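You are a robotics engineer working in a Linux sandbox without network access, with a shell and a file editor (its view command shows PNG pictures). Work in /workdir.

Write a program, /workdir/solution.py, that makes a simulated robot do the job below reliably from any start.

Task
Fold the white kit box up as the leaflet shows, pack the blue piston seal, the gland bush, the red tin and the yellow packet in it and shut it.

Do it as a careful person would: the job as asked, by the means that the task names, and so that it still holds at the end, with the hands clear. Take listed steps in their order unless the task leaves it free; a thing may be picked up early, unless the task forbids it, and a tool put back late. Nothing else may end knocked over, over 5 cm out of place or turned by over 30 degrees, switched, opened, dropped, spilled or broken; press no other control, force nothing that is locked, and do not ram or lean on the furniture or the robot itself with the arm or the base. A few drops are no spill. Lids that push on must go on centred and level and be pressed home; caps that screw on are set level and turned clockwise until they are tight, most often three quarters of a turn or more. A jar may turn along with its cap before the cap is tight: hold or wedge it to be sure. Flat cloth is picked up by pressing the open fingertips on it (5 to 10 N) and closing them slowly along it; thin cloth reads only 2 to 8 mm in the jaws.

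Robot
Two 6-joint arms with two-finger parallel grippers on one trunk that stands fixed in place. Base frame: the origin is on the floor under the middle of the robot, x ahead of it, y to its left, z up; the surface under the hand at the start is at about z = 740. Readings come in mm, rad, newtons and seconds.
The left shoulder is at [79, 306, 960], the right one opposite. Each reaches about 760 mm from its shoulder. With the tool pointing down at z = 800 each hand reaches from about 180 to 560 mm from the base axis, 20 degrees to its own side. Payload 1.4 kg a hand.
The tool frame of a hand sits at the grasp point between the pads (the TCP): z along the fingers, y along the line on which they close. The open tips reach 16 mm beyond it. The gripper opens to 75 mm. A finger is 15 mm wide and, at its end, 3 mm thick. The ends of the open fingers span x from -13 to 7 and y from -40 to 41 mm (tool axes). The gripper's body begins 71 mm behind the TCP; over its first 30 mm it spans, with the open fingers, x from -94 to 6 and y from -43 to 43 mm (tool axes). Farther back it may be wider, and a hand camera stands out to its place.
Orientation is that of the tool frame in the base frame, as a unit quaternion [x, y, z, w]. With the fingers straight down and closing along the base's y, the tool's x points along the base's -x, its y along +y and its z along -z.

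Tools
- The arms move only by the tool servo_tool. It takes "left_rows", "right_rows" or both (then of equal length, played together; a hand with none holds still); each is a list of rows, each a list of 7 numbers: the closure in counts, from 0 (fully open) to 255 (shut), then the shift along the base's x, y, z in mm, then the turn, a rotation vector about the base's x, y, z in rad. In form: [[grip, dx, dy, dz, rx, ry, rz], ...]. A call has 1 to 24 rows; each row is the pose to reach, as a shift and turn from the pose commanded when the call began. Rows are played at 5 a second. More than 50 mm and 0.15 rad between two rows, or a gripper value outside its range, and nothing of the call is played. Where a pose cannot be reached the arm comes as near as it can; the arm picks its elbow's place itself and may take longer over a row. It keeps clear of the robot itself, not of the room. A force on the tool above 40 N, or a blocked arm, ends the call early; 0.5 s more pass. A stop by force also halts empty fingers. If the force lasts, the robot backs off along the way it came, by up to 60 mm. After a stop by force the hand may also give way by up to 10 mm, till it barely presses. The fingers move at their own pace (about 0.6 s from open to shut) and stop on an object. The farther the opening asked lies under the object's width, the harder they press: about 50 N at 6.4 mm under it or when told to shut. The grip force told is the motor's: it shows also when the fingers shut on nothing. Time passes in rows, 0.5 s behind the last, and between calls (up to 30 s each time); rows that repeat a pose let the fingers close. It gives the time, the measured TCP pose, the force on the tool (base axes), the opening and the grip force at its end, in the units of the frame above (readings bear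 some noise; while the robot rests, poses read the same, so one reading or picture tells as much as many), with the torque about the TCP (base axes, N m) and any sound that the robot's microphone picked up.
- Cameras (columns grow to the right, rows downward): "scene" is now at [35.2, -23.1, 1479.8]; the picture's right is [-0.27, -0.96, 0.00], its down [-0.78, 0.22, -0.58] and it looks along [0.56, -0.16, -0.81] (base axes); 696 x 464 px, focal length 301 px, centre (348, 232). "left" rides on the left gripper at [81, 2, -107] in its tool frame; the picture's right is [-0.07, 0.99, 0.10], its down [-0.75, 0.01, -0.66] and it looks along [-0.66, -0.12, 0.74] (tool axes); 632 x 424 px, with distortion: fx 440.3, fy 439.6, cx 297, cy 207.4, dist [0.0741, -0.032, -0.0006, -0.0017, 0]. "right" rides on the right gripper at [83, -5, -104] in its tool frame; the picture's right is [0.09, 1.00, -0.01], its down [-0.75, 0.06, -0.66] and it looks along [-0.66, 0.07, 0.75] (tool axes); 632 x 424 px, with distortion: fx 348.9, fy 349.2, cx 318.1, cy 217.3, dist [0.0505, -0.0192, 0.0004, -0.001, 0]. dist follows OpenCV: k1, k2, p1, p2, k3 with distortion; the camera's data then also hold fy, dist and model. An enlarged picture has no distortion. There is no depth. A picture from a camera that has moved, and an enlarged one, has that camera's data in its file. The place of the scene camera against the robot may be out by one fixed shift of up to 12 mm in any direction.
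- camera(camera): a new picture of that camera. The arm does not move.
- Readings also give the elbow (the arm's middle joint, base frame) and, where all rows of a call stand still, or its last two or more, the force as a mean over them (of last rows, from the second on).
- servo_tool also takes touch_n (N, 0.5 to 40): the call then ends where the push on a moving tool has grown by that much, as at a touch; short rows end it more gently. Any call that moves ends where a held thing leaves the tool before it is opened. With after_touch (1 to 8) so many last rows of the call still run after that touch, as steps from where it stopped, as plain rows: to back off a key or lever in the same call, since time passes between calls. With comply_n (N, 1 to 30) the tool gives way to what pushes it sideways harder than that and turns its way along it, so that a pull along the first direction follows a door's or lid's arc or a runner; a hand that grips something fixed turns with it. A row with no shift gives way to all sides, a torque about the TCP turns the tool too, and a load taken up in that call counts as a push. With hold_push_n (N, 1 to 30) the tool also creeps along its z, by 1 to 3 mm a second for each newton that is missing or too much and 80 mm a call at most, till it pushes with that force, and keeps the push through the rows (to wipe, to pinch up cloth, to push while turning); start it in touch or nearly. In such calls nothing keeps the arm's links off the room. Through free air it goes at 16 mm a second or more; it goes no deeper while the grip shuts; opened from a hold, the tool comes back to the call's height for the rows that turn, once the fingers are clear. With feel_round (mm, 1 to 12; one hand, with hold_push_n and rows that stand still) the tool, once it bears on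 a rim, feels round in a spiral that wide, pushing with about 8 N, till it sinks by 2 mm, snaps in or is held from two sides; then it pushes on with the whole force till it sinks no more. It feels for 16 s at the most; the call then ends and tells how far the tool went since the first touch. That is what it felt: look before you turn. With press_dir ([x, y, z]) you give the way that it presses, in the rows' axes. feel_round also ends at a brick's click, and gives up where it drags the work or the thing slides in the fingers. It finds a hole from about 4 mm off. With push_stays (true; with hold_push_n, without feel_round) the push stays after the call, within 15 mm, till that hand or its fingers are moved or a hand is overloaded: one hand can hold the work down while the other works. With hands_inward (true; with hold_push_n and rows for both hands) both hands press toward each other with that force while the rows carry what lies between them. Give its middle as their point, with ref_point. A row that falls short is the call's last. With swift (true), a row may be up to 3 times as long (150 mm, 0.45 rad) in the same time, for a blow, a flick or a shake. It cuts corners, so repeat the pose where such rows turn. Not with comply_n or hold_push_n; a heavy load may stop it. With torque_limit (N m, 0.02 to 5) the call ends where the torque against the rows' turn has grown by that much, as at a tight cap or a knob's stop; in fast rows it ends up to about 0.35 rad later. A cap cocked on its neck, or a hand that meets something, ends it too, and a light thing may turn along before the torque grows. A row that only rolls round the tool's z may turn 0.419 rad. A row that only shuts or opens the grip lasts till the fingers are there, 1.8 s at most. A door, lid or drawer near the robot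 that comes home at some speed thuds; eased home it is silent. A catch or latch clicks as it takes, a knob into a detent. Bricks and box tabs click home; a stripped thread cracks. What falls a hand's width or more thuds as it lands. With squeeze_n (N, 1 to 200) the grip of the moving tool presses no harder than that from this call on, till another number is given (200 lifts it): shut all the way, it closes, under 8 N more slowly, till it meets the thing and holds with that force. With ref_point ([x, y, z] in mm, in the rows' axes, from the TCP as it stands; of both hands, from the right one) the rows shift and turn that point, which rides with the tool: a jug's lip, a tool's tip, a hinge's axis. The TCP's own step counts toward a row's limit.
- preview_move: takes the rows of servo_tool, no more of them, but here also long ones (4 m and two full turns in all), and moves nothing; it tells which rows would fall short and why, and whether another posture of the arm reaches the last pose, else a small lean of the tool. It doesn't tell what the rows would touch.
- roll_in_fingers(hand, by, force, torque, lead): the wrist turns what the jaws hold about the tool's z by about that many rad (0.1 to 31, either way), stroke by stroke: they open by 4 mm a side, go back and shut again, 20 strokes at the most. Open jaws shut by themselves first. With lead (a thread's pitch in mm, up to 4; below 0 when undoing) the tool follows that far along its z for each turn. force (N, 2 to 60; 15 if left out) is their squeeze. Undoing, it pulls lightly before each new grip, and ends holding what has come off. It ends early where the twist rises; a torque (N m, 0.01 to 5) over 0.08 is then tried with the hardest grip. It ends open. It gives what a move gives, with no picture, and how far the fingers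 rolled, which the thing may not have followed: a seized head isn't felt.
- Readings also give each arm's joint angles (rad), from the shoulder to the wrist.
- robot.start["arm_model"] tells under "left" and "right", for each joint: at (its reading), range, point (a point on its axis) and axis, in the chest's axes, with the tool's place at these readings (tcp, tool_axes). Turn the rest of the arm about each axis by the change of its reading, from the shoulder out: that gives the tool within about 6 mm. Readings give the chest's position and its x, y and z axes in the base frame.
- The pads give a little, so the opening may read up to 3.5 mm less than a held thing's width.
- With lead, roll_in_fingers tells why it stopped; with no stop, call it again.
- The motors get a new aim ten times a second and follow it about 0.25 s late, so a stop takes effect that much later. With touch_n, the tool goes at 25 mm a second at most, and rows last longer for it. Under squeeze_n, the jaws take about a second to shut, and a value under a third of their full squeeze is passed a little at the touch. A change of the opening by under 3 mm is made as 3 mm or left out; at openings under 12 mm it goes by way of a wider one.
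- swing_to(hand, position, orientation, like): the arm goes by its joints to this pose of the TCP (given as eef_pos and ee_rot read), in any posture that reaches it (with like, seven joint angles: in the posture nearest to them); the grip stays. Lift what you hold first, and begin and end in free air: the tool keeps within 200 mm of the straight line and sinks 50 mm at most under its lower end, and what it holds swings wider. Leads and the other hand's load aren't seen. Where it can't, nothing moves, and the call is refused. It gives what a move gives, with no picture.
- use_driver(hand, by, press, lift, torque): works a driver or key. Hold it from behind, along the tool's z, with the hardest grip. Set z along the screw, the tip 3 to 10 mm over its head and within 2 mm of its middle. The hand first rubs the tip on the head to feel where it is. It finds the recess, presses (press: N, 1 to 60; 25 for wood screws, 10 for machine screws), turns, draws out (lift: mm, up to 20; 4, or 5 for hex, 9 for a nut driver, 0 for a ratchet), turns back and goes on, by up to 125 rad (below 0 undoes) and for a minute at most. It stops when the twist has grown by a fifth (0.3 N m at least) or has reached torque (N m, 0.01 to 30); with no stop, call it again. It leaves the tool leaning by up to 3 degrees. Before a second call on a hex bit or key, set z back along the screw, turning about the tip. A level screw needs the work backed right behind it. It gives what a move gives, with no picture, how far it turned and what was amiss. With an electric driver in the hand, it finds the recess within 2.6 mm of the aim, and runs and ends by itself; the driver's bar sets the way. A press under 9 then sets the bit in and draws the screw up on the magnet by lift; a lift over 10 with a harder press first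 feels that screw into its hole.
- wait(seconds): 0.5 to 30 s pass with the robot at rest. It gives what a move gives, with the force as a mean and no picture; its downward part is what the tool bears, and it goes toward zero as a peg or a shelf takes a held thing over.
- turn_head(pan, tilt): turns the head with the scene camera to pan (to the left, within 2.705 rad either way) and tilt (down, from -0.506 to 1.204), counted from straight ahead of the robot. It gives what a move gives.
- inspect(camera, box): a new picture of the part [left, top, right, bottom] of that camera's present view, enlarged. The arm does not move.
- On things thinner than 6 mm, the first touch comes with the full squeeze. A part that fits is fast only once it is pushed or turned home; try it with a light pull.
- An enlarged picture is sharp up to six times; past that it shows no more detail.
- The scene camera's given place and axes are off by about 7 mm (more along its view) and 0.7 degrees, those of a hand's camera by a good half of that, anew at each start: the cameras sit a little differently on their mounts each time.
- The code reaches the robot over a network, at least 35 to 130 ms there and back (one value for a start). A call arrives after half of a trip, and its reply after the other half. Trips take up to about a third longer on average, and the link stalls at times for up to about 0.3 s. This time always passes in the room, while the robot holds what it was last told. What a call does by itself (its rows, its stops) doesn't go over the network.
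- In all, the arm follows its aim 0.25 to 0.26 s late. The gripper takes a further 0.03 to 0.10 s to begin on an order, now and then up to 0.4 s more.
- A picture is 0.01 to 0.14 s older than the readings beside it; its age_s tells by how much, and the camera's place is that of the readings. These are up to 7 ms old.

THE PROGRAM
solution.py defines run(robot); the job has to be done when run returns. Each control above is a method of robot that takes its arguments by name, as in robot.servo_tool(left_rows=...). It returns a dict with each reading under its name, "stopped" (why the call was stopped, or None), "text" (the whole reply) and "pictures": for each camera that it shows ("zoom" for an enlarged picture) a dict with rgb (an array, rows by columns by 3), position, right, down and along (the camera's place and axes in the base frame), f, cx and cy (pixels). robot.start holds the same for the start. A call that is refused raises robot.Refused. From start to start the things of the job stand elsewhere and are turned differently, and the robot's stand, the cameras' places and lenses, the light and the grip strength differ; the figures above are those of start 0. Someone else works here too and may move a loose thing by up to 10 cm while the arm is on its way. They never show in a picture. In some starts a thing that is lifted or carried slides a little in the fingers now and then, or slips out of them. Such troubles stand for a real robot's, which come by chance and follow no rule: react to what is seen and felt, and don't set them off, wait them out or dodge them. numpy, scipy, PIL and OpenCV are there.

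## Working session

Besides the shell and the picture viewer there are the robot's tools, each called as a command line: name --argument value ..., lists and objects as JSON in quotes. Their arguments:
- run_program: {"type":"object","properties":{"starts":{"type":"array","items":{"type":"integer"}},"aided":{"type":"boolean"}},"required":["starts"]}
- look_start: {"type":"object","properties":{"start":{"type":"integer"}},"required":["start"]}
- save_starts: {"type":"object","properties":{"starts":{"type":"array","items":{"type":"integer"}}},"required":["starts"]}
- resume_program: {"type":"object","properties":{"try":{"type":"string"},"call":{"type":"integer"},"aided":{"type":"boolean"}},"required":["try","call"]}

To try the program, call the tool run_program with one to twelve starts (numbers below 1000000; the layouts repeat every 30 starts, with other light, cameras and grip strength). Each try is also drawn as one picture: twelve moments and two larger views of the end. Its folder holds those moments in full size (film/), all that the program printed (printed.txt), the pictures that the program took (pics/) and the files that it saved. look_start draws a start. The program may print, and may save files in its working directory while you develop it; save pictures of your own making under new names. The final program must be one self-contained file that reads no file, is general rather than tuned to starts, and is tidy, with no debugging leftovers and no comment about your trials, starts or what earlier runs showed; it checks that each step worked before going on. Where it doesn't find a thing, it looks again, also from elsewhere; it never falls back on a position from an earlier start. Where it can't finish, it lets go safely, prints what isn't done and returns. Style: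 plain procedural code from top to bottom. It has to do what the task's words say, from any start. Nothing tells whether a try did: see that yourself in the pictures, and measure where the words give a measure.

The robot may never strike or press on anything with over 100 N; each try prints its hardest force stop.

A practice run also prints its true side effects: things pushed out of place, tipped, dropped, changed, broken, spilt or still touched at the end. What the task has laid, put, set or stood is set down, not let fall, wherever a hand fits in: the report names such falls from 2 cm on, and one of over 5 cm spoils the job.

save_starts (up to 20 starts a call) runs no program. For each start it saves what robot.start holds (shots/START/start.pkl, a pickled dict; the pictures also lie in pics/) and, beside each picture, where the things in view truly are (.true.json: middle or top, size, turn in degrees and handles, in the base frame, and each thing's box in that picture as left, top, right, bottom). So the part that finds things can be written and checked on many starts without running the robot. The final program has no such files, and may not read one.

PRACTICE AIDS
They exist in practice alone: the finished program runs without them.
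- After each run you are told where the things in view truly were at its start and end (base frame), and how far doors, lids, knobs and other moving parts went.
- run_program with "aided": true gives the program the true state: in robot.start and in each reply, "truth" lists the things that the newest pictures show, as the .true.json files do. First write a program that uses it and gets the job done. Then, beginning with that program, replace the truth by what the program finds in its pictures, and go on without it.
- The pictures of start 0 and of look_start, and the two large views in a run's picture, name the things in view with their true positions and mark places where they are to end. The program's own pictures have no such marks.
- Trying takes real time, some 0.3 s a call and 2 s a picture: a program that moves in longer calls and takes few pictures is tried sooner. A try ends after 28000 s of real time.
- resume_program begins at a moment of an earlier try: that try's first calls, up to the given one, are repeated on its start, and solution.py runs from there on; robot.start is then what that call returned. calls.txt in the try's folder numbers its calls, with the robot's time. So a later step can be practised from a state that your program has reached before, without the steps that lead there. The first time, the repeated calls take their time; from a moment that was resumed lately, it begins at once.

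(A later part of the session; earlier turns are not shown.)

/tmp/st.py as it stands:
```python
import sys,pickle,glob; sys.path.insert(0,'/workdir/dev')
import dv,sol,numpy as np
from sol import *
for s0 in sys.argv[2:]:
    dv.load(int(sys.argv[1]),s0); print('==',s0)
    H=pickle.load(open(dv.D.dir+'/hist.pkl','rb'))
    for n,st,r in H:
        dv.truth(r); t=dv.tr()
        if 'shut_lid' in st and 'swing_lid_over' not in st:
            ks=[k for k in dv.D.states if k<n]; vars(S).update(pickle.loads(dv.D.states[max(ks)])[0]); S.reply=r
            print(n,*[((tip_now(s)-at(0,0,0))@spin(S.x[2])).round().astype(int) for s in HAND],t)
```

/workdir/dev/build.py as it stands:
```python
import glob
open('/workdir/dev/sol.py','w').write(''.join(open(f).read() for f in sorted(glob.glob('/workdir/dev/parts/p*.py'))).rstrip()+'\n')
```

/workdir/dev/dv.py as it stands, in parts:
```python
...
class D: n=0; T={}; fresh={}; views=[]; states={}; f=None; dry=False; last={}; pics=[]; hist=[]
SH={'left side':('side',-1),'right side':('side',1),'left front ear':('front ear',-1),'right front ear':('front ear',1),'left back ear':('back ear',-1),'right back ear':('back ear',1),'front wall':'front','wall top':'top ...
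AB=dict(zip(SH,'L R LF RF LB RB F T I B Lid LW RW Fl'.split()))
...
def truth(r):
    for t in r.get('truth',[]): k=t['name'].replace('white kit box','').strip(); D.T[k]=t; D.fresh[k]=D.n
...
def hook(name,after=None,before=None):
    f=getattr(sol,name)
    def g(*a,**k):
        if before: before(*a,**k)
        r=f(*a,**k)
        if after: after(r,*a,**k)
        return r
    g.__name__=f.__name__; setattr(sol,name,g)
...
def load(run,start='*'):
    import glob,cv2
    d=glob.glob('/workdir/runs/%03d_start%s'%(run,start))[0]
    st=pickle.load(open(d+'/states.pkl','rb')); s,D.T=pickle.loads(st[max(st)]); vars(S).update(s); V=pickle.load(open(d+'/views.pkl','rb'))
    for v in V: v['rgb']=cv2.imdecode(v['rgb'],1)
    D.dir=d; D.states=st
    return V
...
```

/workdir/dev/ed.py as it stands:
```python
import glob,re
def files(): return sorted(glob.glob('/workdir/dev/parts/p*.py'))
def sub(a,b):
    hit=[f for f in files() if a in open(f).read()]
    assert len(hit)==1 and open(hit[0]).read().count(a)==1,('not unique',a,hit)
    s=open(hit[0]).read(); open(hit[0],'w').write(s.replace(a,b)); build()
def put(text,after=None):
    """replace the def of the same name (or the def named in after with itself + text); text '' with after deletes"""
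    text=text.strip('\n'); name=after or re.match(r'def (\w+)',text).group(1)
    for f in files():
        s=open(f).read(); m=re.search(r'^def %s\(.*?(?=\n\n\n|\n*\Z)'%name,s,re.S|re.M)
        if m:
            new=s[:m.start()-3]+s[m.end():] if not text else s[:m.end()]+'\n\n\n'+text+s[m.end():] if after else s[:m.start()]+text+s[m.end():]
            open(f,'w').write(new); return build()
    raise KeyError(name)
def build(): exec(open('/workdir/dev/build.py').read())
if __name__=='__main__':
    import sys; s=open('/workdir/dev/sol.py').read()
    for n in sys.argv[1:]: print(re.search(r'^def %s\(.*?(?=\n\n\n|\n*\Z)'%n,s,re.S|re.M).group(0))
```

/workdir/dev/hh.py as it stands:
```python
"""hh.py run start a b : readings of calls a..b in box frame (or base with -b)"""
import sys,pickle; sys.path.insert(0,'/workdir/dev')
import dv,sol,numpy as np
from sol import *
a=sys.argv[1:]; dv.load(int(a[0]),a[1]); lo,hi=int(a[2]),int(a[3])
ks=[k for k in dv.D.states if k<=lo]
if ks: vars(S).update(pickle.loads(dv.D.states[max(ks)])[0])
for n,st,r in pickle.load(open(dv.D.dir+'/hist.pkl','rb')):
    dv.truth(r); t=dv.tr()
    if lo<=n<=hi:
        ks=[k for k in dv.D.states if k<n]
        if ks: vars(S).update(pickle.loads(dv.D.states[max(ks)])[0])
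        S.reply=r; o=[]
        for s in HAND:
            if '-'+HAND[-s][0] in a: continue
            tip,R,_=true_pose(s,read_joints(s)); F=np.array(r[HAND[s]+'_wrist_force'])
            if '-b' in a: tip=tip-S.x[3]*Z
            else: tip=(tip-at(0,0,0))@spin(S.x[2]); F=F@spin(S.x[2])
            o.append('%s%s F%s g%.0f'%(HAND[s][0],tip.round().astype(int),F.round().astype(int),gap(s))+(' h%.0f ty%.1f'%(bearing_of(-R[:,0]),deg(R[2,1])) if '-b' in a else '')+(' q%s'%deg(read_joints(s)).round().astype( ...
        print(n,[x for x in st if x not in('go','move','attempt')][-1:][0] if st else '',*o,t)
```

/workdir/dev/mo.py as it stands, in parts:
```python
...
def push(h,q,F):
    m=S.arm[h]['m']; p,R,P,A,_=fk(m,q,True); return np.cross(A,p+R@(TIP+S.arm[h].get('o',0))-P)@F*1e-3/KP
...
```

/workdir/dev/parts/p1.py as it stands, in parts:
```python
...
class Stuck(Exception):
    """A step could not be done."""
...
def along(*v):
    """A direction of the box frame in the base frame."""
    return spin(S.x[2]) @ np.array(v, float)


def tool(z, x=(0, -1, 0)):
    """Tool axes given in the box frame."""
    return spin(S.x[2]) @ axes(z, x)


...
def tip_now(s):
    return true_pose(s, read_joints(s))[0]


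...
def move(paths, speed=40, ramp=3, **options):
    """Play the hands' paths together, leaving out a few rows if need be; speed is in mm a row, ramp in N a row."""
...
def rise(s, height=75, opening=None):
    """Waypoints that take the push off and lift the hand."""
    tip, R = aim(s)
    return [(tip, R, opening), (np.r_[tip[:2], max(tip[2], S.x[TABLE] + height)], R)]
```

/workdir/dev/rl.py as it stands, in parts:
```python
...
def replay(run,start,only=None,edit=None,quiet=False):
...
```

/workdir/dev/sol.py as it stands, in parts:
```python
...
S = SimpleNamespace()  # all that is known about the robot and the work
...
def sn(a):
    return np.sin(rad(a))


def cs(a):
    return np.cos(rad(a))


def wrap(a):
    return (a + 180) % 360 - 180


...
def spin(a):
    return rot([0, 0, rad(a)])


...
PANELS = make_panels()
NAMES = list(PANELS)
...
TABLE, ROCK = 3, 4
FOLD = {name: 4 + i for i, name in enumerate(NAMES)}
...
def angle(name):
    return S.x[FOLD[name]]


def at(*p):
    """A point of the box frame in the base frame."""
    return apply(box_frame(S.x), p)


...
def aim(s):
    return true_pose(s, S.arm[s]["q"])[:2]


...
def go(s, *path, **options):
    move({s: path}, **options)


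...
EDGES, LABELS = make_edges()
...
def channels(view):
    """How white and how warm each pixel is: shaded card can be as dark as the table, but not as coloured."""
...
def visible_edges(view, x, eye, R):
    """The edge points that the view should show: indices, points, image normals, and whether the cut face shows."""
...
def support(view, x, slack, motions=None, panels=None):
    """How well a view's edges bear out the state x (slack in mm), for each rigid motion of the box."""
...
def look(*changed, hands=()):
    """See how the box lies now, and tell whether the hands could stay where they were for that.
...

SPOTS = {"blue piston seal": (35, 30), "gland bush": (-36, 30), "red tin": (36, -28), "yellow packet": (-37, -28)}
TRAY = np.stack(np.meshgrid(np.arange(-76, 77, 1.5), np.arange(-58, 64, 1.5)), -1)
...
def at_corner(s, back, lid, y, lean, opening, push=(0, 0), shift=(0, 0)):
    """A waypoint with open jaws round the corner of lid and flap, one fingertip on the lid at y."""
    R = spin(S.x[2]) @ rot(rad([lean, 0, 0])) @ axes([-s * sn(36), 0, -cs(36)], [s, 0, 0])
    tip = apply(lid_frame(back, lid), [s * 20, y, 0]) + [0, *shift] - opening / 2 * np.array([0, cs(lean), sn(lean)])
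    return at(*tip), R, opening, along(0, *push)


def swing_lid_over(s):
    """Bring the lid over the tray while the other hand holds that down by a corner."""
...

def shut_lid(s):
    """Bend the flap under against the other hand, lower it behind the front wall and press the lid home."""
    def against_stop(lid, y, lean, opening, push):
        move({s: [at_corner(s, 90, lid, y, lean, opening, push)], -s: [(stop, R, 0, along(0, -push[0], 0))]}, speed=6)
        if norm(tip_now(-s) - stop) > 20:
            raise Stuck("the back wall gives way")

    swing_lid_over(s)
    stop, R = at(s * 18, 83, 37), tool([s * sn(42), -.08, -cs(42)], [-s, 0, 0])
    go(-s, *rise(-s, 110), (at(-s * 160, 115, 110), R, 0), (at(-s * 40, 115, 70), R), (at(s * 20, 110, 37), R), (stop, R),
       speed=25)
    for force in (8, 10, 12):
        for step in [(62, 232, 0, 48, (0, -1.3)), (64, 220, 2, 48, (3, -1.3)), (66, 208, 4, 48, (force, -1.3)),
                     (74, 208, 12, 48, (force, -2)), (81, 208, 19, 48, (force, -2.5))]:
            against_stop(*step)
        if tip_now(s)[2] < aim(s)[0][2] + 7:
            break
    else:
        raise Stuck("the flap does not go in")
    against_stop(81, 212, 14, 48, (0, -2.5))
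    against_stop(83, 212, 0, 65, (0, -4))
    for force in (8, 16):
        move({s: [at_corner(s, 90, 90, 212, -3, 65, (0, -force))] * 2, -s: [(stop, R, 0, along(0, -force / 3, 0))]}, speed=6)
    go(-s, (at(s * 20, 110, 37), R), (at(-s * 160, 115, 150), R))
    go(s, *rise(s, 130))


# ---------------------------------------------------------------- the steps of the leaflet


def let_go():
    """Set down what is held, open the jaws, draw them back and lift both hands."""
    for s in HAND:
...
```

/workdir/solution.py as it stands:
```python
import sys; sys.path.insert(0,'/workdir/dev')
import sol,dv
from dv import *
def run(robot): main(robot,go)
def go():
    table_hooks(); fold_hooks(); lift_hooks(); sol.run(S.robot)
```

```bash
cd /workdir && python3 dev/hh.py 85 3 905 935; python3 /tmp/st.py 85 25 41 | cut -c1-110; cat dev/mont.py; ls runs/085_start3/film runs/085_start3/pics | tail -12
```

```text
905 swing_lid_over l[-21 -57 104] F[2 2 1] g64 r[ 67 -73  52] F[ 1  0 19] g0 [342, -58, -92, 0] Lid62
907 swing_lid_over l[-21 -57 103] F[1 2 1] g64 r[170 -50 111] F[-2 -2  0] g0 [342, -58, -92, 0] 
909 shut_lid l[-21 -57 103] F[1 2 2] g64 r[165  40 109] F[ 0 -3  0] g0 [342, -58, -92, 0] 
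911 shut_lid l[-21 -57 103] F[1 2 1] g64 r[-17  82  35] F[-1  3  0] g0 [341, -58, -92, 0] B90
913 against_stop l[-23 -50  98] F[-1 -1  2] g48 r[-17  82  35] F[-1  2 -1] g0 [341, -58, -92, 0] Lid65
915 against_stop l[-21 -33  91] F[ 0 -1  2] g48 r[-17  78  35] F[0 4 0] g0 [340, -58, -93, 0] Fl84
917 against_stop l[-19 -21  88] F[-1 -6  4] g49 r[-17  75  35] F[-1  8 -1] g0 [339, -59, -93, 0] Fl120
919 against_stop l[-16   4  89] F[ 0 -2  3] g48 r[-15  51  34] F[0 6 0] g0 [312, -59, -93, 0] B86 Lid47 Fl153
921 let_go l[-42 -41  99] F[ 2  1 -1] g62 r[-12  26  33] F[0 1 1] g0 [279, -36, -88, 5] B74 Fl110
923 let_go l[-41 -41  99] F[ 1  1 -2] g62 r[-12  26  33] F[-1  0  1] g0 [279, -36, -88, 5] 
924 let_go l[-41 -41  99] F[2 1 0] g62 r[-12  26  33] F[-1  1  1] g0 [279, -36, -88, 5] 
926 let_go l[-42 -42  99] F[2 2 1] g62 r[10 82 63] F[ 0  1 -2] g14 [276, -36, -90, 5] 
928 let_go l[-42 -42  99] F[1 2 1] g62 r[10 85 89] F[ 0 -1  0] g14 [276, -36, -90, 5] 
929 let_go l[-42 -42  99] F[1 1 1] g62 r[ 9 86 90] F[ 0  0 -2] g14 [276, -36, -90, 5] 
931 shut_box l[-151  -21   50] F[0 1 1] g75 r[150 -21  50] F[0 0 1] g75 [280, -134, -119, 40] 
== 25
816 [-22 -57 104] [165  48 110] [345, -23, -89, 0] 
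818 [-22 -57 104] [-17  82  36] [345, -23, -89, 0] B90
820 [-22 -50  98] [-17  82  36] [343, -22, -88, 0] Lid65
822 [-23 -37  90] [-17  78  35] [343, -22, -88, 0] Fl87
824 [-23 -27  84] [-16  75  34] [343, -22, -88, 0] Lid67 Fl116
826 [-23 -31  69] [-16  75  34] [343, -22, -88, 0] Lid76
828 [-23 -34  52] [-16  75  34] [343, -22, -89, 0] Lid84 Fl114
830 [-22 -36  55] [-16  81  35] [343, -22, -89, 0] B89 Fl112
832 [-24 -43  57] [-16  81  35] [335, -20, -87, 0] B87 Lid88 Fl90
834 [-24 -43  57] [-16  74  34] [335, -21, -87, 0] 
836 [-26 -43  55] [-15  71  33] [335, -21, -87, 0] 
838 [-25 -43  55] [160 114 149] [335, -21, -87, 0] 
840 [-20 -48 132] [161 114 149] [335, -23, -88, 0] 
== 41
756 [-22 -56 102] [165  40 110] [357, -55, -91, 0] 
758 [-21 -57 102] [-17  83  34] [356, -55, -91, 0] B90
760 [-22 -51  99] [-17  82  35] [354, -55, -90, 0] Lid65
762 [-22 -38  91] [-18  78  34] [354, -55, -90, 0] Fl85
764 [-22 -27  86] [-19  75  34] [354, -55, -90, 0] Lid67 Fl117
766 [-22 -33  68] [-18  75  34] [354, -55, -90, 0] Lid76 Fl115
768 [-23 -35  54] [-18  75  34] [354, -55, -91, 0] Lid83
770 [-21 -38  57] [-16  80  34] [354, -55, -91, 0] Lid81 Fl113
772 [-25 -48  53] [-17  80  34] [346, -52, -90, 0] Lid89 Fl91
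774 [-25 -49  50] [-16  71  33] [346, -52, -90, 0] Lid92 Fl88
776 [-27 -50  47] [-17  68  33] [346, -52, -90, 0] 
778 [-27 -50  47] [160 114 151] [346, -52, -90, 0] 
780 [-22 -49 131] [161 114 151] [346, -52, -90, 0] 
import numpy as np,cv2
def mont(ims,n,f='/tmp/a.png',s=1.0,labels=None):
    ims=[cv2.resize(i,None,fx=s,fy=s,interpolation=cv2.INTER_AREA) for i in ims]
    h=max(i.shape[0] for i in ims); w=max(i.shape[1] for i in ims)
    W=np.zeros((h*((len(ims)+n-1)//n),w*n,3),np.uint8)
    for j,i in enumerate(ims):
        i=np.ascontiguousarray(i)
        if labels: cv2.putText(i,str(labels[j]),(4,16),0,0.5,(0,0,0),3); cv2.putText(i,str(labels[j]),(4,16),0,0.5,(0,255,0),1)
        W[(j//n)*h:(j//n)*h+i.shape[0],(j%n)*w:(j%n)*w+i.shape[1]]=i
    cv2.imwrite(f,W[...,::-1])
986_zoom.json
986_zoom.png
987_left.json
987_left.png
988_right.json
988_right.png
989_zoom.json
989_zoom.png
990_left.json
990_left.png
991_right.json
991_right.png
```

```bash
cd /workdir && cat > dev/pk.py <<'E'
import sys,pickle,glob; sys.path.insert(0,'/workdir/dev')
import dv,sol,numpy as np
from sol import *
for d in sorted(sum([glob.glob('/workdir/runs/%03d_start*'%int(r)) for r in sys.argv[1:]],[])):
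    dv.D.T={}
    for n,st,r in pickle.load(open(d+'/hist.pkl','rb')):
        dv.truth(r); T=dv.D.T
        if 'swing_lid_over' in st:
            b=T['']; o=[]
            for k in SPOTS:
                t=T[k]; p=(np.array(t['centre'])-b['centre'])@spin(b['yaw']); o.append('%s%s%s'%(k[0],p[:2].round().astype(int),np.round(t['size']).astype(int))+(' %d'%wrap(t['yaw']-b['yaw']) if k[0]=='y' else '')+(' tilt%d'%t['tilt'] if t.get('tilt',0)>3 else ''))
            print(d[-7:],*o); break
E
python3 dev/pk.py 84 85
```

```text
start10 b[32 29][51 51 18] g[-37  31][46 46 17] r[ 38 -28][47 47 19] y[-35 -29][57 41 19] 90
_start3 b[37 30][54 54 18] g[-35  29][49 49 19] r[ 39 -29][47 47 17] y[-35 -33][58 42 18] -90
start30 b[37 26][50 50 16] g[-38  31][49 49 19] r[ 35 -35][49 49 19] y[-34 -28][55 40 19] 91
start31 b[39 26][54 54 16] g[-35  32][45 45 18] r[ 36 -37][44 44 18] y[-37 -28][58 42 18] -89
start32 b[39 26][48 48 17] g[-36  33][47 47 19] r[ 31 -31][43 43 18] y[-33 -26][59 43 17] 90
start34 b[38 27][53 53 18] g[-37  34][44 44 19] r[ 34 -32][49 49 19] y[-35 -28][63 45 19] -88
start35 b[37 28][51 51 16] g[-39  33][45 45 17] r[ 37 -29][46 46 17] y[-39 -29][55 39 19] 90
start38 b[37 30][52 52 18] g[-37  32][45 45 19] r[ 39 -32][43 43 17] y[-40 -28][61 44 19] -90
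start42 b[33 28][47 47 17] g[-35  34][43 43 18] r[ 41 -31][46 46 17] y[-40 -25][56 41 18] -90
_start7 b[30 29][52 52 16] g[-34  35][49 49 17] r[ 36 -24][47 47 17] y[-40 -32][57 41 17] 90
start15 b[38 30][51 51 17] g[-34  34][44 44 19] r[ 32 -30][44 44 19] y[-41 -30][61 44 18] -90
start16 b[33 30][46 46 17] g[-41  28][47 47 17] r[ 39 -32][46 46 19] y[-33 -29][59 43 18] -89
start17 b[38 27][50 50 18] g[-37  35][46 46 18] r[ 32 -32][50 50 19] y[-35 -30][62 45 19] -90
start19 b[38 29][51 51 16] g[-34  31][45 45 18] r[ 37 -24][48 48 17] y[-35 -29][62 45 18] 90
start20 b[33 33][49 49 17] g[-34  36][49 49 17] r[ 32 -31][45 45 19] y[-35 -25][59 43 17] -89
start21 b[36 28][52 52 18] g[-35  33][43 43 19] r[ 38 -36][45 45 19] y[-39 -30][58 42 19] 90
start25 b[33 27][51 51 18] g[-33  30][49 49 17] r[ 36 -30][47 47 17] y[-35 -33][62 45 19] 90
_start3 b[37 28][54 54 18] g[-39  29][49 49 19] r[ 37 -31][47 47 17] y[-35 -32][58 42 18] -90
start41 b[32 31][52 52 16] g[-38  33][43 43 18] r[ 38 -29][43 43 18] y[-35 -32][54 39 17] 90
_start6 b[32 25][50 50 16] g[-36  30][45 45 17] r[ 39 -29][45 45 18] y[-34 -26][54 39 18] 90
```

```bash
cd /workdir && python3 - <<'E'
import sys; sys.path.insert(0,'/workdir/dev')
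from ed import *
put('''
def shut_lid(s):
    """Bend the flap under against the other hand, lower it behind the front wall and press the lid home."""
    def against_stop(lid, y, lean, opening, push):
        """Gives how much nearer to each other the hands have come than they were aimed."""
        move({s: [at_corner(s, 90, lid, y, lean, opening, push)], -s: [(stop, R, 0, along(0, -push[0], 0))]}, speed=6)
        return (tip_now(s) - aim(s)[0] - tip_now(-s) + stop) @ along(0, 1, 0)

    swing_lid_over(s)
    stop, R = at(s * 18, 83, 37), tool([s * sn(42), -.08, -cs(42)], [-s, 0, 0])
    go(-s, *rise(-s, 110), (at(-s * 160, 115, 110), R, 0), (at(-s * 40, 115, 70), R), (at(s * 20, 110, 37), R), (stop, R),
       speed=25)
    for more in range(3):
        against_stop(62, 232, 0, 48, (0, -1.3))
        against_stop(64, 220, 1, 48, (3, -2))
        force = 7 + 1.5 * more
        for lid, lean in [(67, 3), (71, 6), (75, 10), (81, 16)]:
            nearer = against_stop(lid, 208, lean, 48, (force, -3))
            if nearer > 32:
                raise Stuck("the flap gives way")
            force += (10 + 3 * more - nearer) / 4
        if tip_now(s)[2] < aim(s)[0][2] + 7:
            break
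    else:
        raise Stuck("the flap does not go in")
    against_stop(81, 212, 12, 48, (0, -2.5))
    against_stop(83, 212, 0, 65, (0, -4))
    for force in (8, 16):
        move({s: [at_corner(s, 90, 90, 212, -3, 65, (0, -force))] * 2, -s: [(stop, R, 0, along(0, -force / 3, 0))]}, speed=6)
    go(-s, (at(s * 20, 110, 37), R), (at(-s * 160, 115, 150), R))
    go(s, *rise(s, 130))
''')
sub('''{"blue piston seal": (35, 30), "gland bush": (-36, 30), "red tin": (36, -28), "yellow packet": (-37, -28)}''','''{"blue piston seal": (35, 36), "gland bush": (-35, 36), "red tin": (36, -23), "yellow packet": (-37, -22)}''')
E
python3 dev/ed.py take seek_angle seek_pose support refine visible_edges; cat dev/rl.py; grep -n "look\|LIFT" runs/085_start13/log.txt | sed -n 1,22p
```

```text
def take(s, points=None):
    """A view from a hand's camera or, for s = 0, from the scene camera, enlarged round the points if given."""
    name = HAND.get(s, "scene")
    if points is None:
        view = dict(call("camera", camera=name)["pictures"][name])
    else:
        u = project(S.overview, *camera_pose(S.overview, S.x), points)
        size = np.array(S.overview["rgb"].shape[1::-1])
        half = size * np.clip(((np.ptp(u, axis=0) + 16) / size).max(), 1 / 6, .9) / 2
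        middle = np.clip((u.min(0) + u.max(0)) / 2, half, size - half)
        view = dict(call("inspect", camera=name, box=np.r_[middle - half, middle + half].tolist())["pictures"]["zoom"])
    view.update(side=s, axes=picture_axes(view), balls=np.vstack([arm_balls(k, k == s) for k in HAND]))
    if s:
        R = view["axes"] @ S.mount[s][1].T
        view["q"] = inverse(s, view["position"] - R @ S.mount[s][0], R, read_joints(s))[0]
        view["load"] = norm(S.arm[s]["push"])
    return view
def seek_angle(views, x, name, low, high):
    """The state with one fold at the angle that the views show. A box on its lid rocks with its back wall."""
    family = [name]
    for other, panel in PANELS.items():
        family += [other] * (panel[0] in family)
    tried = np.tile(x, (int((high - low) / (1 if name in ("back", "lid") else 2.5)) + 1, 1))
    tried[:, FOLD[name]] = np.linspace(low, high, len(tried))
    if name == "back" and x[ROCK]:
        tried[:, ROCK], family = tried[:, FOLD[name]], NAMES
    scores = [sum(support(view, y, 2, panels=[NAMES.index(k) for k in family])[0] for view in views) for y in tried]
    return tried[np.argmax(scores - .3 * np.linspace(-1, 1, len(tried)) ** 2)]
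def seek_pose(views, x, shift, turn, step):
    """The state with the box moved to where the views show it, at most shift mm and turn degrees away."""
    shifts = np.arange(-shift, shift + .1, step)
    shifts = np.stack(np.meshgrid(shifts, shifts), -1).reshape(-1, 2)
    motions = np.tile(np.eye(4), (len(shifts), 1, 1))
    motions[:, :2, 3] = shifts
    best = -np.inf, x
    for a in np.arange(-turn, turn + .1, step / 2):
        y = x.copy()
        y[2] += a
        score = sum(support(view, y, step, motions) for view in views)
        y[:2] += shifts[score.argmax()]
        best = max(best, (score.max(), y), key=lambda b: b[0])
    return best[1]
def support(view, x, slack, motions=None, panels=None):
    """How well a view's edges bear out the state x (slack in mm), for each rigid motion of the box."""
    eye, R = camera_pose(view, x)
    k, P, n, _ = visible_edges(view, x, eye, R)
    weight = np.where(EDGES[k, 5] > 0, .5, 1)
    if panels is not None:
        keep = np.isin(EDGES[k, 0], panels)
        crowding = np.exp((unit(P[keep] - eye) @ unit(P - eye).T - 1) * ((P - eye) ** 2).sum(1) / 2.5 ** 2).sum(1)
        P, n, weight = P[keep], n[keep], 1 / crowding
    maps = edge_maps(view, slack * pixels_per_mm(view))
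    way = np.round(np.arctan2(n[:, 1], n[:, 0]) / np.pi * 8).astype(int) % 8
    P = P[None] if motions is None else P @ motions[:, :3, :3].transpose(0, 2, 1) + motions[:, None, :3, 3]
    u = project(view, eye, R, P)
    inside = in_picture(view, u, 1)
    u = np.where(inside[..., None], u + .5, 0).astype(int)
    return ((maps[way, u[..., 1], u[..., 0]] - .25) * inside) @ weight
def refine(views, x, cov, reaches=(4, 3, 2, 1.2, 1.2), start=None, play=.5):
    """Fit the state to the views' edges (reaches in mm). Gives the state, its covariance and the share that fits."""
    n, prior = len(x), np.r_[x, np.zeros(6 * len(views))]
    wobble = [(play + .15 * v["load"] if v["side"] else .05) * np.array([1, 1, 1, .3, .3, .3]) for v in views]
    P = np.diag(np.r_[np.zeros(n), np.concatenate(wobble) ** 2])
    P[:n, :n] = cov
    y = np.concatenate([x if start is None else start] + [v.get("wobble", np.zeros(6)) for v in views])
    loose = [i for i in range(SCENE.start) if cov[i, i] > 0]
    for reach in reaches:
        H, g, shown, fitting = np.zeros_like(P), np.zeros(len(y)), np.zeros(len(NAMES)), np.zeros(len(NAMES))
        for i, view in enumerate(views):
            own = slice(n + 6 * i, n + 6 * i + 6)
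            view["wobble"] = y[own]
            eye, R = camera_pose(view, y)
            pixels = max(2, reach * pixels_per_mm(view))
            k, seen, normal, found = measure_edges(view, y, eye, R, pixels)
            points = edge_points(y, eye)[0][k]
            miss = ((seen - project(view, eye, R, points)) * normal).sum(1)
            J = np.zeros((len(k), len(y)))
            for j in loose + list(np.r_[ARM.get(view["side"], SCENE), own]):
                z = y + .01 * (np.arange(len(y)) == j)
                if j in loose:
                    u = project(view, eye, R, edge_points(z, eye)[0][k])
                else:
                    u = project(view, *camera_pose(view, z, z[own]), points)
                J[:, j] = (miss - ((seen - u) * normal).sum(1)) / .01
            weight = found * (abs(J).max(1, initial=0) < 200) * np.where(EDGES[k, 5] > 0, .1, .5) \
                / (1 + (miss / (.3 * pixels)) ** 2)
            H += J.T @ (J * weight[:, None])
            g += J.T @ (weight * (miss + J @ (y - prior)))
            panel, cut = EDGES[k, 0].astype(int), EDGES[k, 5] == 0
            shown += np.bincount(panel, cut, len(NAMES))
            fitting += np.bincount(panel, cut & found & (abs(miss) < .7 * pixels), len(NAMES))
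        after = np.linalg.solve(np.eye(len(y)) + P @ H, P)
        y = prior + after @ g
    return y[:n], (after + after.T)[:n, :n] / 2, fitting.sum() / (shown.sum() + 10)
def visible_edges(view, x, eye, R):
    """The edge points that the view should show: indices, points, image normals, and whether the cut face shows."""
    P, D, out = edge_points(x, eye)
    u = project(view, eye, R, P)
    crease = EDGES[:, 5].astype(int)
    k = np.flatnonzero(in_picture(view, u) & ((P - eye) @ R[:, 2] > 40) & ((crease == 0) | (x[crease] > 25)))
    k = k[~hidden(view, eye, P[k])]
    for i, M in enumerate(np.linalg.inv(panel_frames(x))):
        a, b = apply(M, eye) - CARD * Z, apply(M, P[k]) - CARD * Z
        hit = a[:2] + (b[:, :2] - a[:2]) * (a[2] / (a[2] - b[:, 2] + 1e-9))[:, None]
        col, row = np.clip(hit + [140.5, 180.5], 0, [279, 479]).astype(int).T
        k = k[(LABELS[row, col] != i) | (b[:, 2] * np.sign(a[2]) > -.5)]
    t = unit(project(view, eye, R, P[k] + D[k]) - u[k])
    n = np.c_[t[:, 1], -t[:, 0]]
    n *= np.where(((project(view, eye, R, P[k] + out[k]) - u[k]) * n).sum(1) < 0, -1, 1)[:, None]
    return k, P[k], n, (crease[k] == 0) & ((unit(eye - P[k]) * out[k]).sum(1) > .15)
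"""replay looks: rl.py run start [n,..]"""
import sys,pickle,time; sys.path.insert(0,'/workdir/dev')
import dv,sol,numpy as np
from dv import D,S
from mont import mont
def replay(run,start,only=None,edit=None,quiet=False):
    V={v['n']:v for v in dv.load(run,start)}; ims=[]
    for n,a,k,x in pickle.load(open(D.dir+'/looks.pkl','rb')):
        if only and not any(0<o-n<=1+len(k.get('hands',[])) for o in only): continue
        S.x=x.copy(); q=[V[n+1+i] for i in range(1+len(k.get('hands',[]))) if n+1+i in V]; vs=list(q)
        if edit: a,k=edit(n,a,k)
        def take(*b):
            if not q: raise sol.Stuck()
            return q.pop(0)
        sol.take=take; sol.let_go=take; t=time.time(); D.T=vs[-1]['T']; ok=''
        try: sol.look(*a,**k)
        except sol.Stuck: S.x=D.fit; ok='FAIL'
        out=['%s%d/%d'%(dv.AB[t],round(sol.angle(nm)),round(D.T[t]['now'])) for t,nm in dv.SH.items() if t in D.T and nm in[c[0] for c in a] and (not quiet or abs(sol.angle(nm)-D.T[t]['now'])>7)]
        if out or ok or not quiet: print(start,vs[-1]['n'],ok,'%.2f'%D.share,dv.gauge()[:3],*out,*(['rock%d'%S.x[4]] if S.x[4] else []),end=' ; ')
        ims+=[dv.draw(v,S.x) for v in vs]
    print()
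    if only: mont(ims,3,s=.8)
dv.hook('refine',lambda r,*a,**k:(setattr(D,'share',r[2]),setattr(D,'fit',r[0])))
if __name__=='__main__':
    a=sys.argv[1:]; replay(int(a[0]),a[1],[int(x) for x in a[2].split(',')] if len(a)>2 else None)
17:175 look t166 0.95 [-2.   4.2  0.6]
18:LIFT 10 6 9 13 14 21 26 8
19:197 look t180 0.94 [-1.9  4.3  0.6] L8/8
20:LIFT 12 14 16 26 31 33 112
21:217 look t193 0.92 [-1.8  3.7  0.5] L59/59
22:253 look t217 0.90 [-1.7  4.3  0.6] L92/91 LF-39/-38 LB-38/-39
23:258 look t227 0.93 [-1.7  4.5  0.6]
24:LIFT 10 2 8 14 15 23 31 10
25:280 look t241 0.94 [-1.8  4.4  0.7] R10/10
26:LIFT 12 15 17 27 32 36 76
27:300 look t254 0.64 [-1.9  5.   0.8] R4/52
28:LIFT 8 78
29:310 look t261 0.59 [-1.9  4.8  0.8] R6/52
51:LIFT 14 81 81 82 82 82 82 82 82 82 82 82 82 82 82 82 82 82 82 82 82
52:355 look t279 0.63 [-1.8  4.2  1.3] R7/52
53:358 look t285 0.71 [-1.1  4.5  0.6] R7/52
54:LIFT 10 80 80 80 81 81 81 80
55:380 look t298 0.66 [-1.3  4.8  0.6] R7/52
56:LIFT 12 81 81 82 82 82 81 81 81 81 81
59:420 look t323 0.89 [-1.8  4.2  0.7] R52/52
60:425 look t331 0.87 [-2.   4.1  0.8]
61:457 look t353 0.81 [-2.1  4.1  0.8] R92/90 RF-40/-39 RB-39/-39
```

```bash
cd /workdir && cat > /tmp/t.py <<'E'
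import sys; sys.path.insert(0,'/workdir/dev')
import rl,sol,numpy as np
from sol import *
sa=sol.seek_angle
def f(views,x,name,low,high):
    fam=[name]
    for o,p in PANELS.items(): fam+=[o]*(p[0] in fam)
    for v in views:
        o=[]
        for a in np.arange(low,high+1,2.5):
            y=x.copy(); y[FOLD[name]]=a; o.append(support(v,y,2,panels=[NAMES.index(k) for k in fam])[0])
        print(v['side'],np.round(o).astype(int))
    r=sa(views,x,name,low,high); print(x[:3],S.x[:3],r[FOLD[name]]); return r
sol.seek_angle=f
rl.replay(int(sys.argv[1]),sys.argv[2],[int(sys.argv[3])])
E
cp /tmp/t.py dev/ra.py; python3 dev/ra.py 85 13 300
```

```text
0 [20 20 20 20 20 20 20 20 20 20 20 22 22 22 21 20 19 18 18 21 23 23 22 20 12  5]
1 [13 13 13 13 13 13 12 11 10  9  8  4  2  1  0  0  2  3  3  4 10  9  8 -1 -4 -4]
[432.2  10.4 -92.3] [432.2  10.4 -92.3] 3.166666666666667
0 [21 21 21 21 21 21 20 20 20 20 20 22 22 21 20 19 18 17 19 22 22 22 21 18  8  3]
1 [13 13 14 14 13 13 12 11 10  9  9  5  2  1  1  0  1  2  3  4  9  9  8  0 -4 -4]
[432.1  11.1 -92.2] [432.2  10.4 -92.3] 0.5833333333333335
13 300  0.64 [-1.9  5.   0.8] R4/52 ; 
```

View /tmp/a.png

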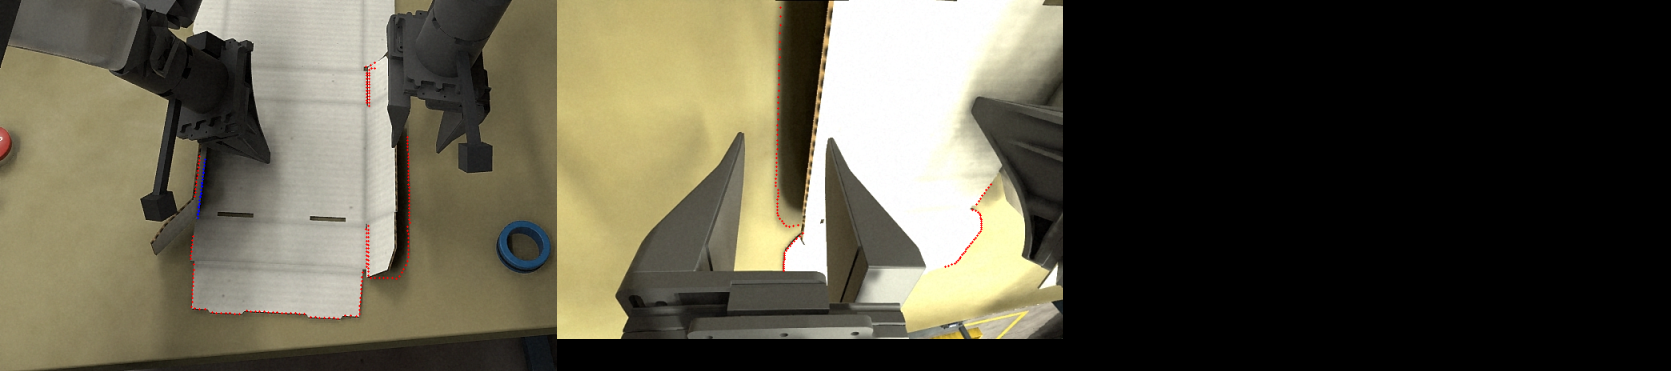

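```bash
cd /workdir && python3 dev/ed.py edge_maps measure_edges channels 2>&1 | head -80; grep -n "^def " dev/parts/p2.py
```

```text
def edge_maps(view, slack):
    """For eight directions, how clearly an edge passes within slack pixels of each pixel (0 to 1)."""
    slack = max(1, int(round(slack)))
    if ("maps", slack) not in view:
        smooth = cv2.GaussianBlur(channels(view), (0, 0), 1)
        gx, gy = cv2.Sobel(smooth, -1, 1, 0) / 8, cv2.Sobel(smooth, -1, 0, 1) / 8
        grain, maps = 1.5 * np.median(np.hypot(gx, gy)[::4, ::4], (0, 1)), []
        for a in np.arange(8, dtype=np.float32) * 22.5:
            g = abs(gx * cs(a) + gy * sn(a)) - 1.2 * abs(gy * cs(a) - gx * sn(a)) - grain
            g = np.maximum(np.maximum(g[..., 0], g[..., 1]), 0)
            g = cv2.dilate(cv2.blur(g / (g + .008), (3, 3)), np.ones((2 * (slack // 2) + 1,) * 2))
            maps.append(cv2.GaussianBlur(g, (0, 0), slack / 2))
        view["maps", slack] = np.array(maps)
    return view["maps", slack]
def measure_edges(view, x, eye, R, reach):
    """Find the picture's edge near each visible edge point: indices, pixels, normals, found."""
    k, P, n, cut = visible_edges(view, x, eye, R)
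    u, steps = project(view, eye, R, P), np.arange(-reach - 1.5, reach + 1.6, .5)
    U = u[:, None, None] + steps[:, None, None] * n[:, None, None] \
        + np.array([-3, -1, 1, 3])[:, None] * (n @ [[0, 1], [-1, 0]])[:, None, None]
    white, warm = (map_coordinates(channels(view)[..., i], [U[..., 1], U[..., 0]], order=1, mode="nearest") for i in (0, 1))
    v = np.exp(white).mean(2)
    drop = (v[:, :-2] - v[:, 2:]) / v.max(1, keepdims=True, initial=1)
    flat = (P[:, 2] < x[TABLE] + 4) & (EDGES[k, 5] == 0)
    warming = (warm[:, 2:] - warm[:, :-2]).mean(2) * .7 * ~flat[:, None]
    drop = np.where((cut | flat)[:, None], drop + warming, np.hypot(drop, warming))
    rows = np.arange(len(k))
    j = (drop * (1 - .5 * (steps[1:-1] / (reach + 1)) ** 2))[:, 1:-1].argmax(1) + 1
    a, b, c = drop[rows, j - 1], drop[rows, j], drop[rows, j + 1]
    offset = steps[j + 1] + .5 * np.clip(.5 * (a - c) / (a - 2 * b + c - 1e-9), -1, 1)
    return k, u + offset[:, None] * n, n, (b > .012) & (b >= a) & (b >= c)
def channels(view):
    """How white and how warm each pixel is: shaded card can be as dark as the table, but not as coloured."""
    if "channels" not in view:
        rgb = cv2.GaussianBlur(view["rgb"].astype(np.float32), (0, 0), .9)
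        view["channels"] = np.dstack([np.log(.7 * rgb.min(2) + .3 * rgb.mean(2) + 25),
                                      1.5 * np.log((rgb[..., 0] + 25) / (rgb[..., 2] + 25))])
    return view["channels"]
5:def make_edges():
24:def edge_points(x, eye):
35:def arm_balls(s, own_camera=False):
51:def hidden(view, eye, P):
60:def picture_axes(picture):
64:def camera_pose(view, x, wobble=None):
75:def project(view, eye, R, P):
88:def in_picture(view, u, margin=5):
92:def take(s, points=None):
111:def channels(view):
120:def edge_maps(view, slack):
136:def visible_edges(view, x, eye, R):
154:def pixels_per_mm(view):
158:def support(view, x, slack, motions=None, panels=None):
176:def measure_edges(view, x, eye, R, reach):
195:def refine(views, x, cov, reaches=(4, 3, 2, 1.2, 1.2), start=None, play=.5):
233:def loosen(spreads):
242:def seek_pose(views, x, shift, turn, step):
258:def seek_angle(views, x, name, low, high):
275:def plan_view(view, xy, height):
285:def find_blank(view):
```

```bash
cd /workdir && cp dev/sol.py /tmp/sol_old.py && python3 - <<'E'
import sys; sys.path.insert(0,'/workdir/dev')
from ed import *
put('''
def edge_maps(view, slack):
    """How clearly an edge passes within slack pixels of each pixel (0 to 1), for sixteen directions of its normal.

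    The first set of maps takes any edge; the second favours those where the picture gets less white along the normal.
    """
    def clearness(g):
        g = np.maximum(g, 0)
        g = cv2.dilate(cv2.blur(g / (g + .008), (3, 3)), np.ones((2 * (slack // 2) + 1,) * 2))
        return cv2.GaussianBlur(g, (0, 0), slack / 2)

    slack = max(1, int(round(slack)))
    if ("maps", slack) not in view:
        smooth = cv2.GaussianBlur(channels(view), (0, 0), 1)
        gx, gy = cv2.Sobel(smooth, -1, 1, 0) / 8, cv2.Sobel(smooth, -1, 0, 1) / 8
        grain = 1.5 * np.median(np.hypot(gx, gy)[::4, ::4], (0, 1))
        maps = view["maps", slack] = np.zeros((2, 16, *gx.shape[:2]), np.float32)
        for i, a in enumerate(np.arange(8, dtype=np.float32) * 22.5):
            across = gx * cs(a) + gy * sn(a)
            g = abs(across) - 1.2 * abs(gy * cs(a) - gx * sn(a)) - grain
            g, falling = np.maximum(g[..., 0], g[..., 1]), across[..., 0] < .7 * across[..., 1]
            maps[:, i::8] = clearness(g)
            maps[1, i::8] = (maps[1, i::8] + [clearness(g * falling), clearness(g * ~falling)]) / 2
    return view["maps", slack]
''')
sub("k, P, n, _ = visible_edges(view, x, eye, R)\n    weight = np.where(EDGES[k, 5] > 0, .5, 1)\n","k, P, n, cut = visible_edges(view, x, eye, R)\n    weight, kind = np.where(EDGES[k, 5] > 0, .5, 1), 1 * (cut | (P[:, 2] < x[TABLE] + 12) & (EDGES[k, 5] == 0))\n")
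sub("P, n, weight = P[keep], n[keep], 1 / crowding","P, n, kind, weight = P[keep], n[keep], kind[keep], 1 / crowding")
sub("/ np.pi * 8).astype(int) % 8\n    P = P[None]","/ np.pi * 8).astype(int) % 16\n    P = P[None]")
sub("maps[way, u[..., 1], u[..., 0]] - .25","maps[kind, way, u[..., 1], u[..., 0]] - .25")
E
grep -n "edge_maps" dev/sol.py; python3 dev/ed.py find_blank; python3 dev/ra.py 85 13 300
```

```text
502:def edge_maps(view, slack):
558:    maps = edge_maps(view, slack * pixels_per_mm(view))
def find_blank(view):
    """The state with the flat blank where its outline shows best, anywhere on the table."""
    rgb, shows = plan_view(view, PLAN, 2)
    white = cv2.GaussianBlur(np.log(rgb.min(2) + 25), (0, 0), 1.6)
    g = np.stack(np.gradient(white), -1)
    g = (g / (norm(g, axis=2, keepdims=True) + .01) * shows[..., None]).astype(np.float32)
    g, cut = np.pad(g, ((40, 40), (0, 0), (0, 0))), EDGES[EDGES[:, 5] == 0]
    best = -np.inf, None
    for yaw in range(-180, 180, 3):
        R, pattern = spin(yaw)[:2, :2], np.zeros((129, 129, 2), np.float32)
        pattern[tuple(np.round((cut[:, 1:3] - [0, 60]) @ R.T / GRID + 64).astype(int).T)] = \
            (cut[:, [4, 3]] * [-1, 1]) @ R.T
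        score = cv2.matchTemplate(g, pattern, cv2.TM_CCORR)
        i, j = np.unravel_index(score.argmax(), score.shape)
        best = max(best, (score.max(), [*(PLAN[i + 24, j + 64] - R @ [0, 60]), yaw]), key=lambda b: b[0])
    return np.r_[best[1], S.x[3:]]
0 [ 8  7  8  8  8  8 18 18  8  8  9 11 12 12 12 12 12 13 17 21 22 23 22 20 12  5]
1 [ 4  4  4  4  3  3  3  3  2  2  2 -1 -2 -2 -3 -2 -2 -1  1  3  9  9  8 -1 -4 -4]
[432.2  10.4 -92.3] [432.2  10.4 -92.3] 49.66666666666667
0 [ 8  8  8  8  8  8 18 18  9  9  9 11 12 12 11 11 12 14 18 22 22 22 22 19  9  4]
1 [ 4  4  4  4  3  3  3  3  3  2  2 -1 -2 -3 -3 -2 -2 -1  1  3  9  9  8 -1 -4 -4]
[432.1  10.7 -92.3] [432.2  10.4 -92.3] 49.66666666666667
13 300  0.90 [-1.9  4.8  0.7] R52/52 ; 
```

```bash
cd /workdir && cat > dev/ev.py <<'E'
"""ev.py solfile runs : replay all looks with changed folds, print errors"""
import sys,pickle,glob,importlib.util,os; sys.path.insert(0,'/workdir/dev')
os.environ['OMP_NUM_THREADS']=os.environ['OPENBLAS_NUM_THREADS']='1'
sp=importlib.util.spec_from_file_location('sol',sys.argv[1]); sol=importlib.util.module_from_spec(sp); sys.modules['sol']=sol; sp.loader.exec_module(sol)
import dv,numpy as np,cv2; cv2.setNumThreads(1)
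from dv import D,S
dv.hook('refine',lambda r,*a,**k:(setattr(D,'share',r[2]),setattr(D,'fit',r[0])))
N=0
for d in sorted(sum([glob.glob('/workdir/runs/%03d_start*'%int(r)) for r in sys.argv[2:]],[])):
    run,start=d.split('/')[-1].split('_start'); V={v['n']:v for v in dv.load(int(run),start)}
    for n,a,k,x in pickle.load(open(D.dir+'/looks.pkl','rb')):
        if not a: continue
        S.x=x.copy(); q=[dict(V[n+1+i]) for i in range(1+len(k.get('hands',[]))) if n+1+i in V]; T=q[-1]['T']; m=q[-1]['n']; ok=''
        def take(*b):
            if not q: raise sol.Stuck()
            return q.pop(0)
        sol.take=take; sol.let_go=take
        try: sol.look(*a,**k)
        except sol.Stuck: S.x=D.fit; ok='FAIL'
        N+=1; out=['%s%d/%d'%(dv.AB[t],round(sol.angle(nm)),round(T[t]['now'])) for t,nm in dv.SH.items() if t in T and nm in[c[0] for c in a] and abs(sol.angle(nm)-T[t]['now'])>7]
        if out or ok: print(run[1:]+'/'+start,m,ok,*out,end='; ',flush=True)
print(N)
E
cp dev/sol.py /tmp/sol_a.py; sed 's/1 \* (cut | (P\[:, 2\] < x\[TABLE\] + 12) & (EDGES\[k, 5\] == 0))/1 * (EDGES[k, 5] == 0)/' dev/sol.py > /tmp/sol_b.py; diff /tmp/sol_a.py /tmp/sol_b.py | wc -l
(python3 dev/ev.py /tmp/sol_a.py 84 85 > /tmp/ea.txt 2>&1 &); time python3 dev/ev.py /tmp/sol_b.py 84 85; sleep 5; cat /tmp/ea.txt
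```

```text
4
84/14 543  LW28/0 RW34/0; 84/14 553 FAIL; 84/3 538  F33/41 T28/14; 84/3 1003 FAIL B26/0 Lid25/120 Fl50/117; 84/32 394  T39/16; 84/32 406  T28/16; 84/32 499  LW62/53; 85/13 418 FAIL; 85/13 679  T30/15; 85/13 691  T31/14; 85/13 780 FAIL B40/3; 85/15 381  T14/6; 85/15 396  F33/43 T32/8; 85/21 433  T24/17; 85/25 375  T31/20; 85/3 439  T31/18; 85/3 937 FAIL B27/74 Lid1/47 Fl50/111; 
Still running in the background as job /tmp/bash_jobs.1000/fbbb47fdd9e3 (pid 13691).
```

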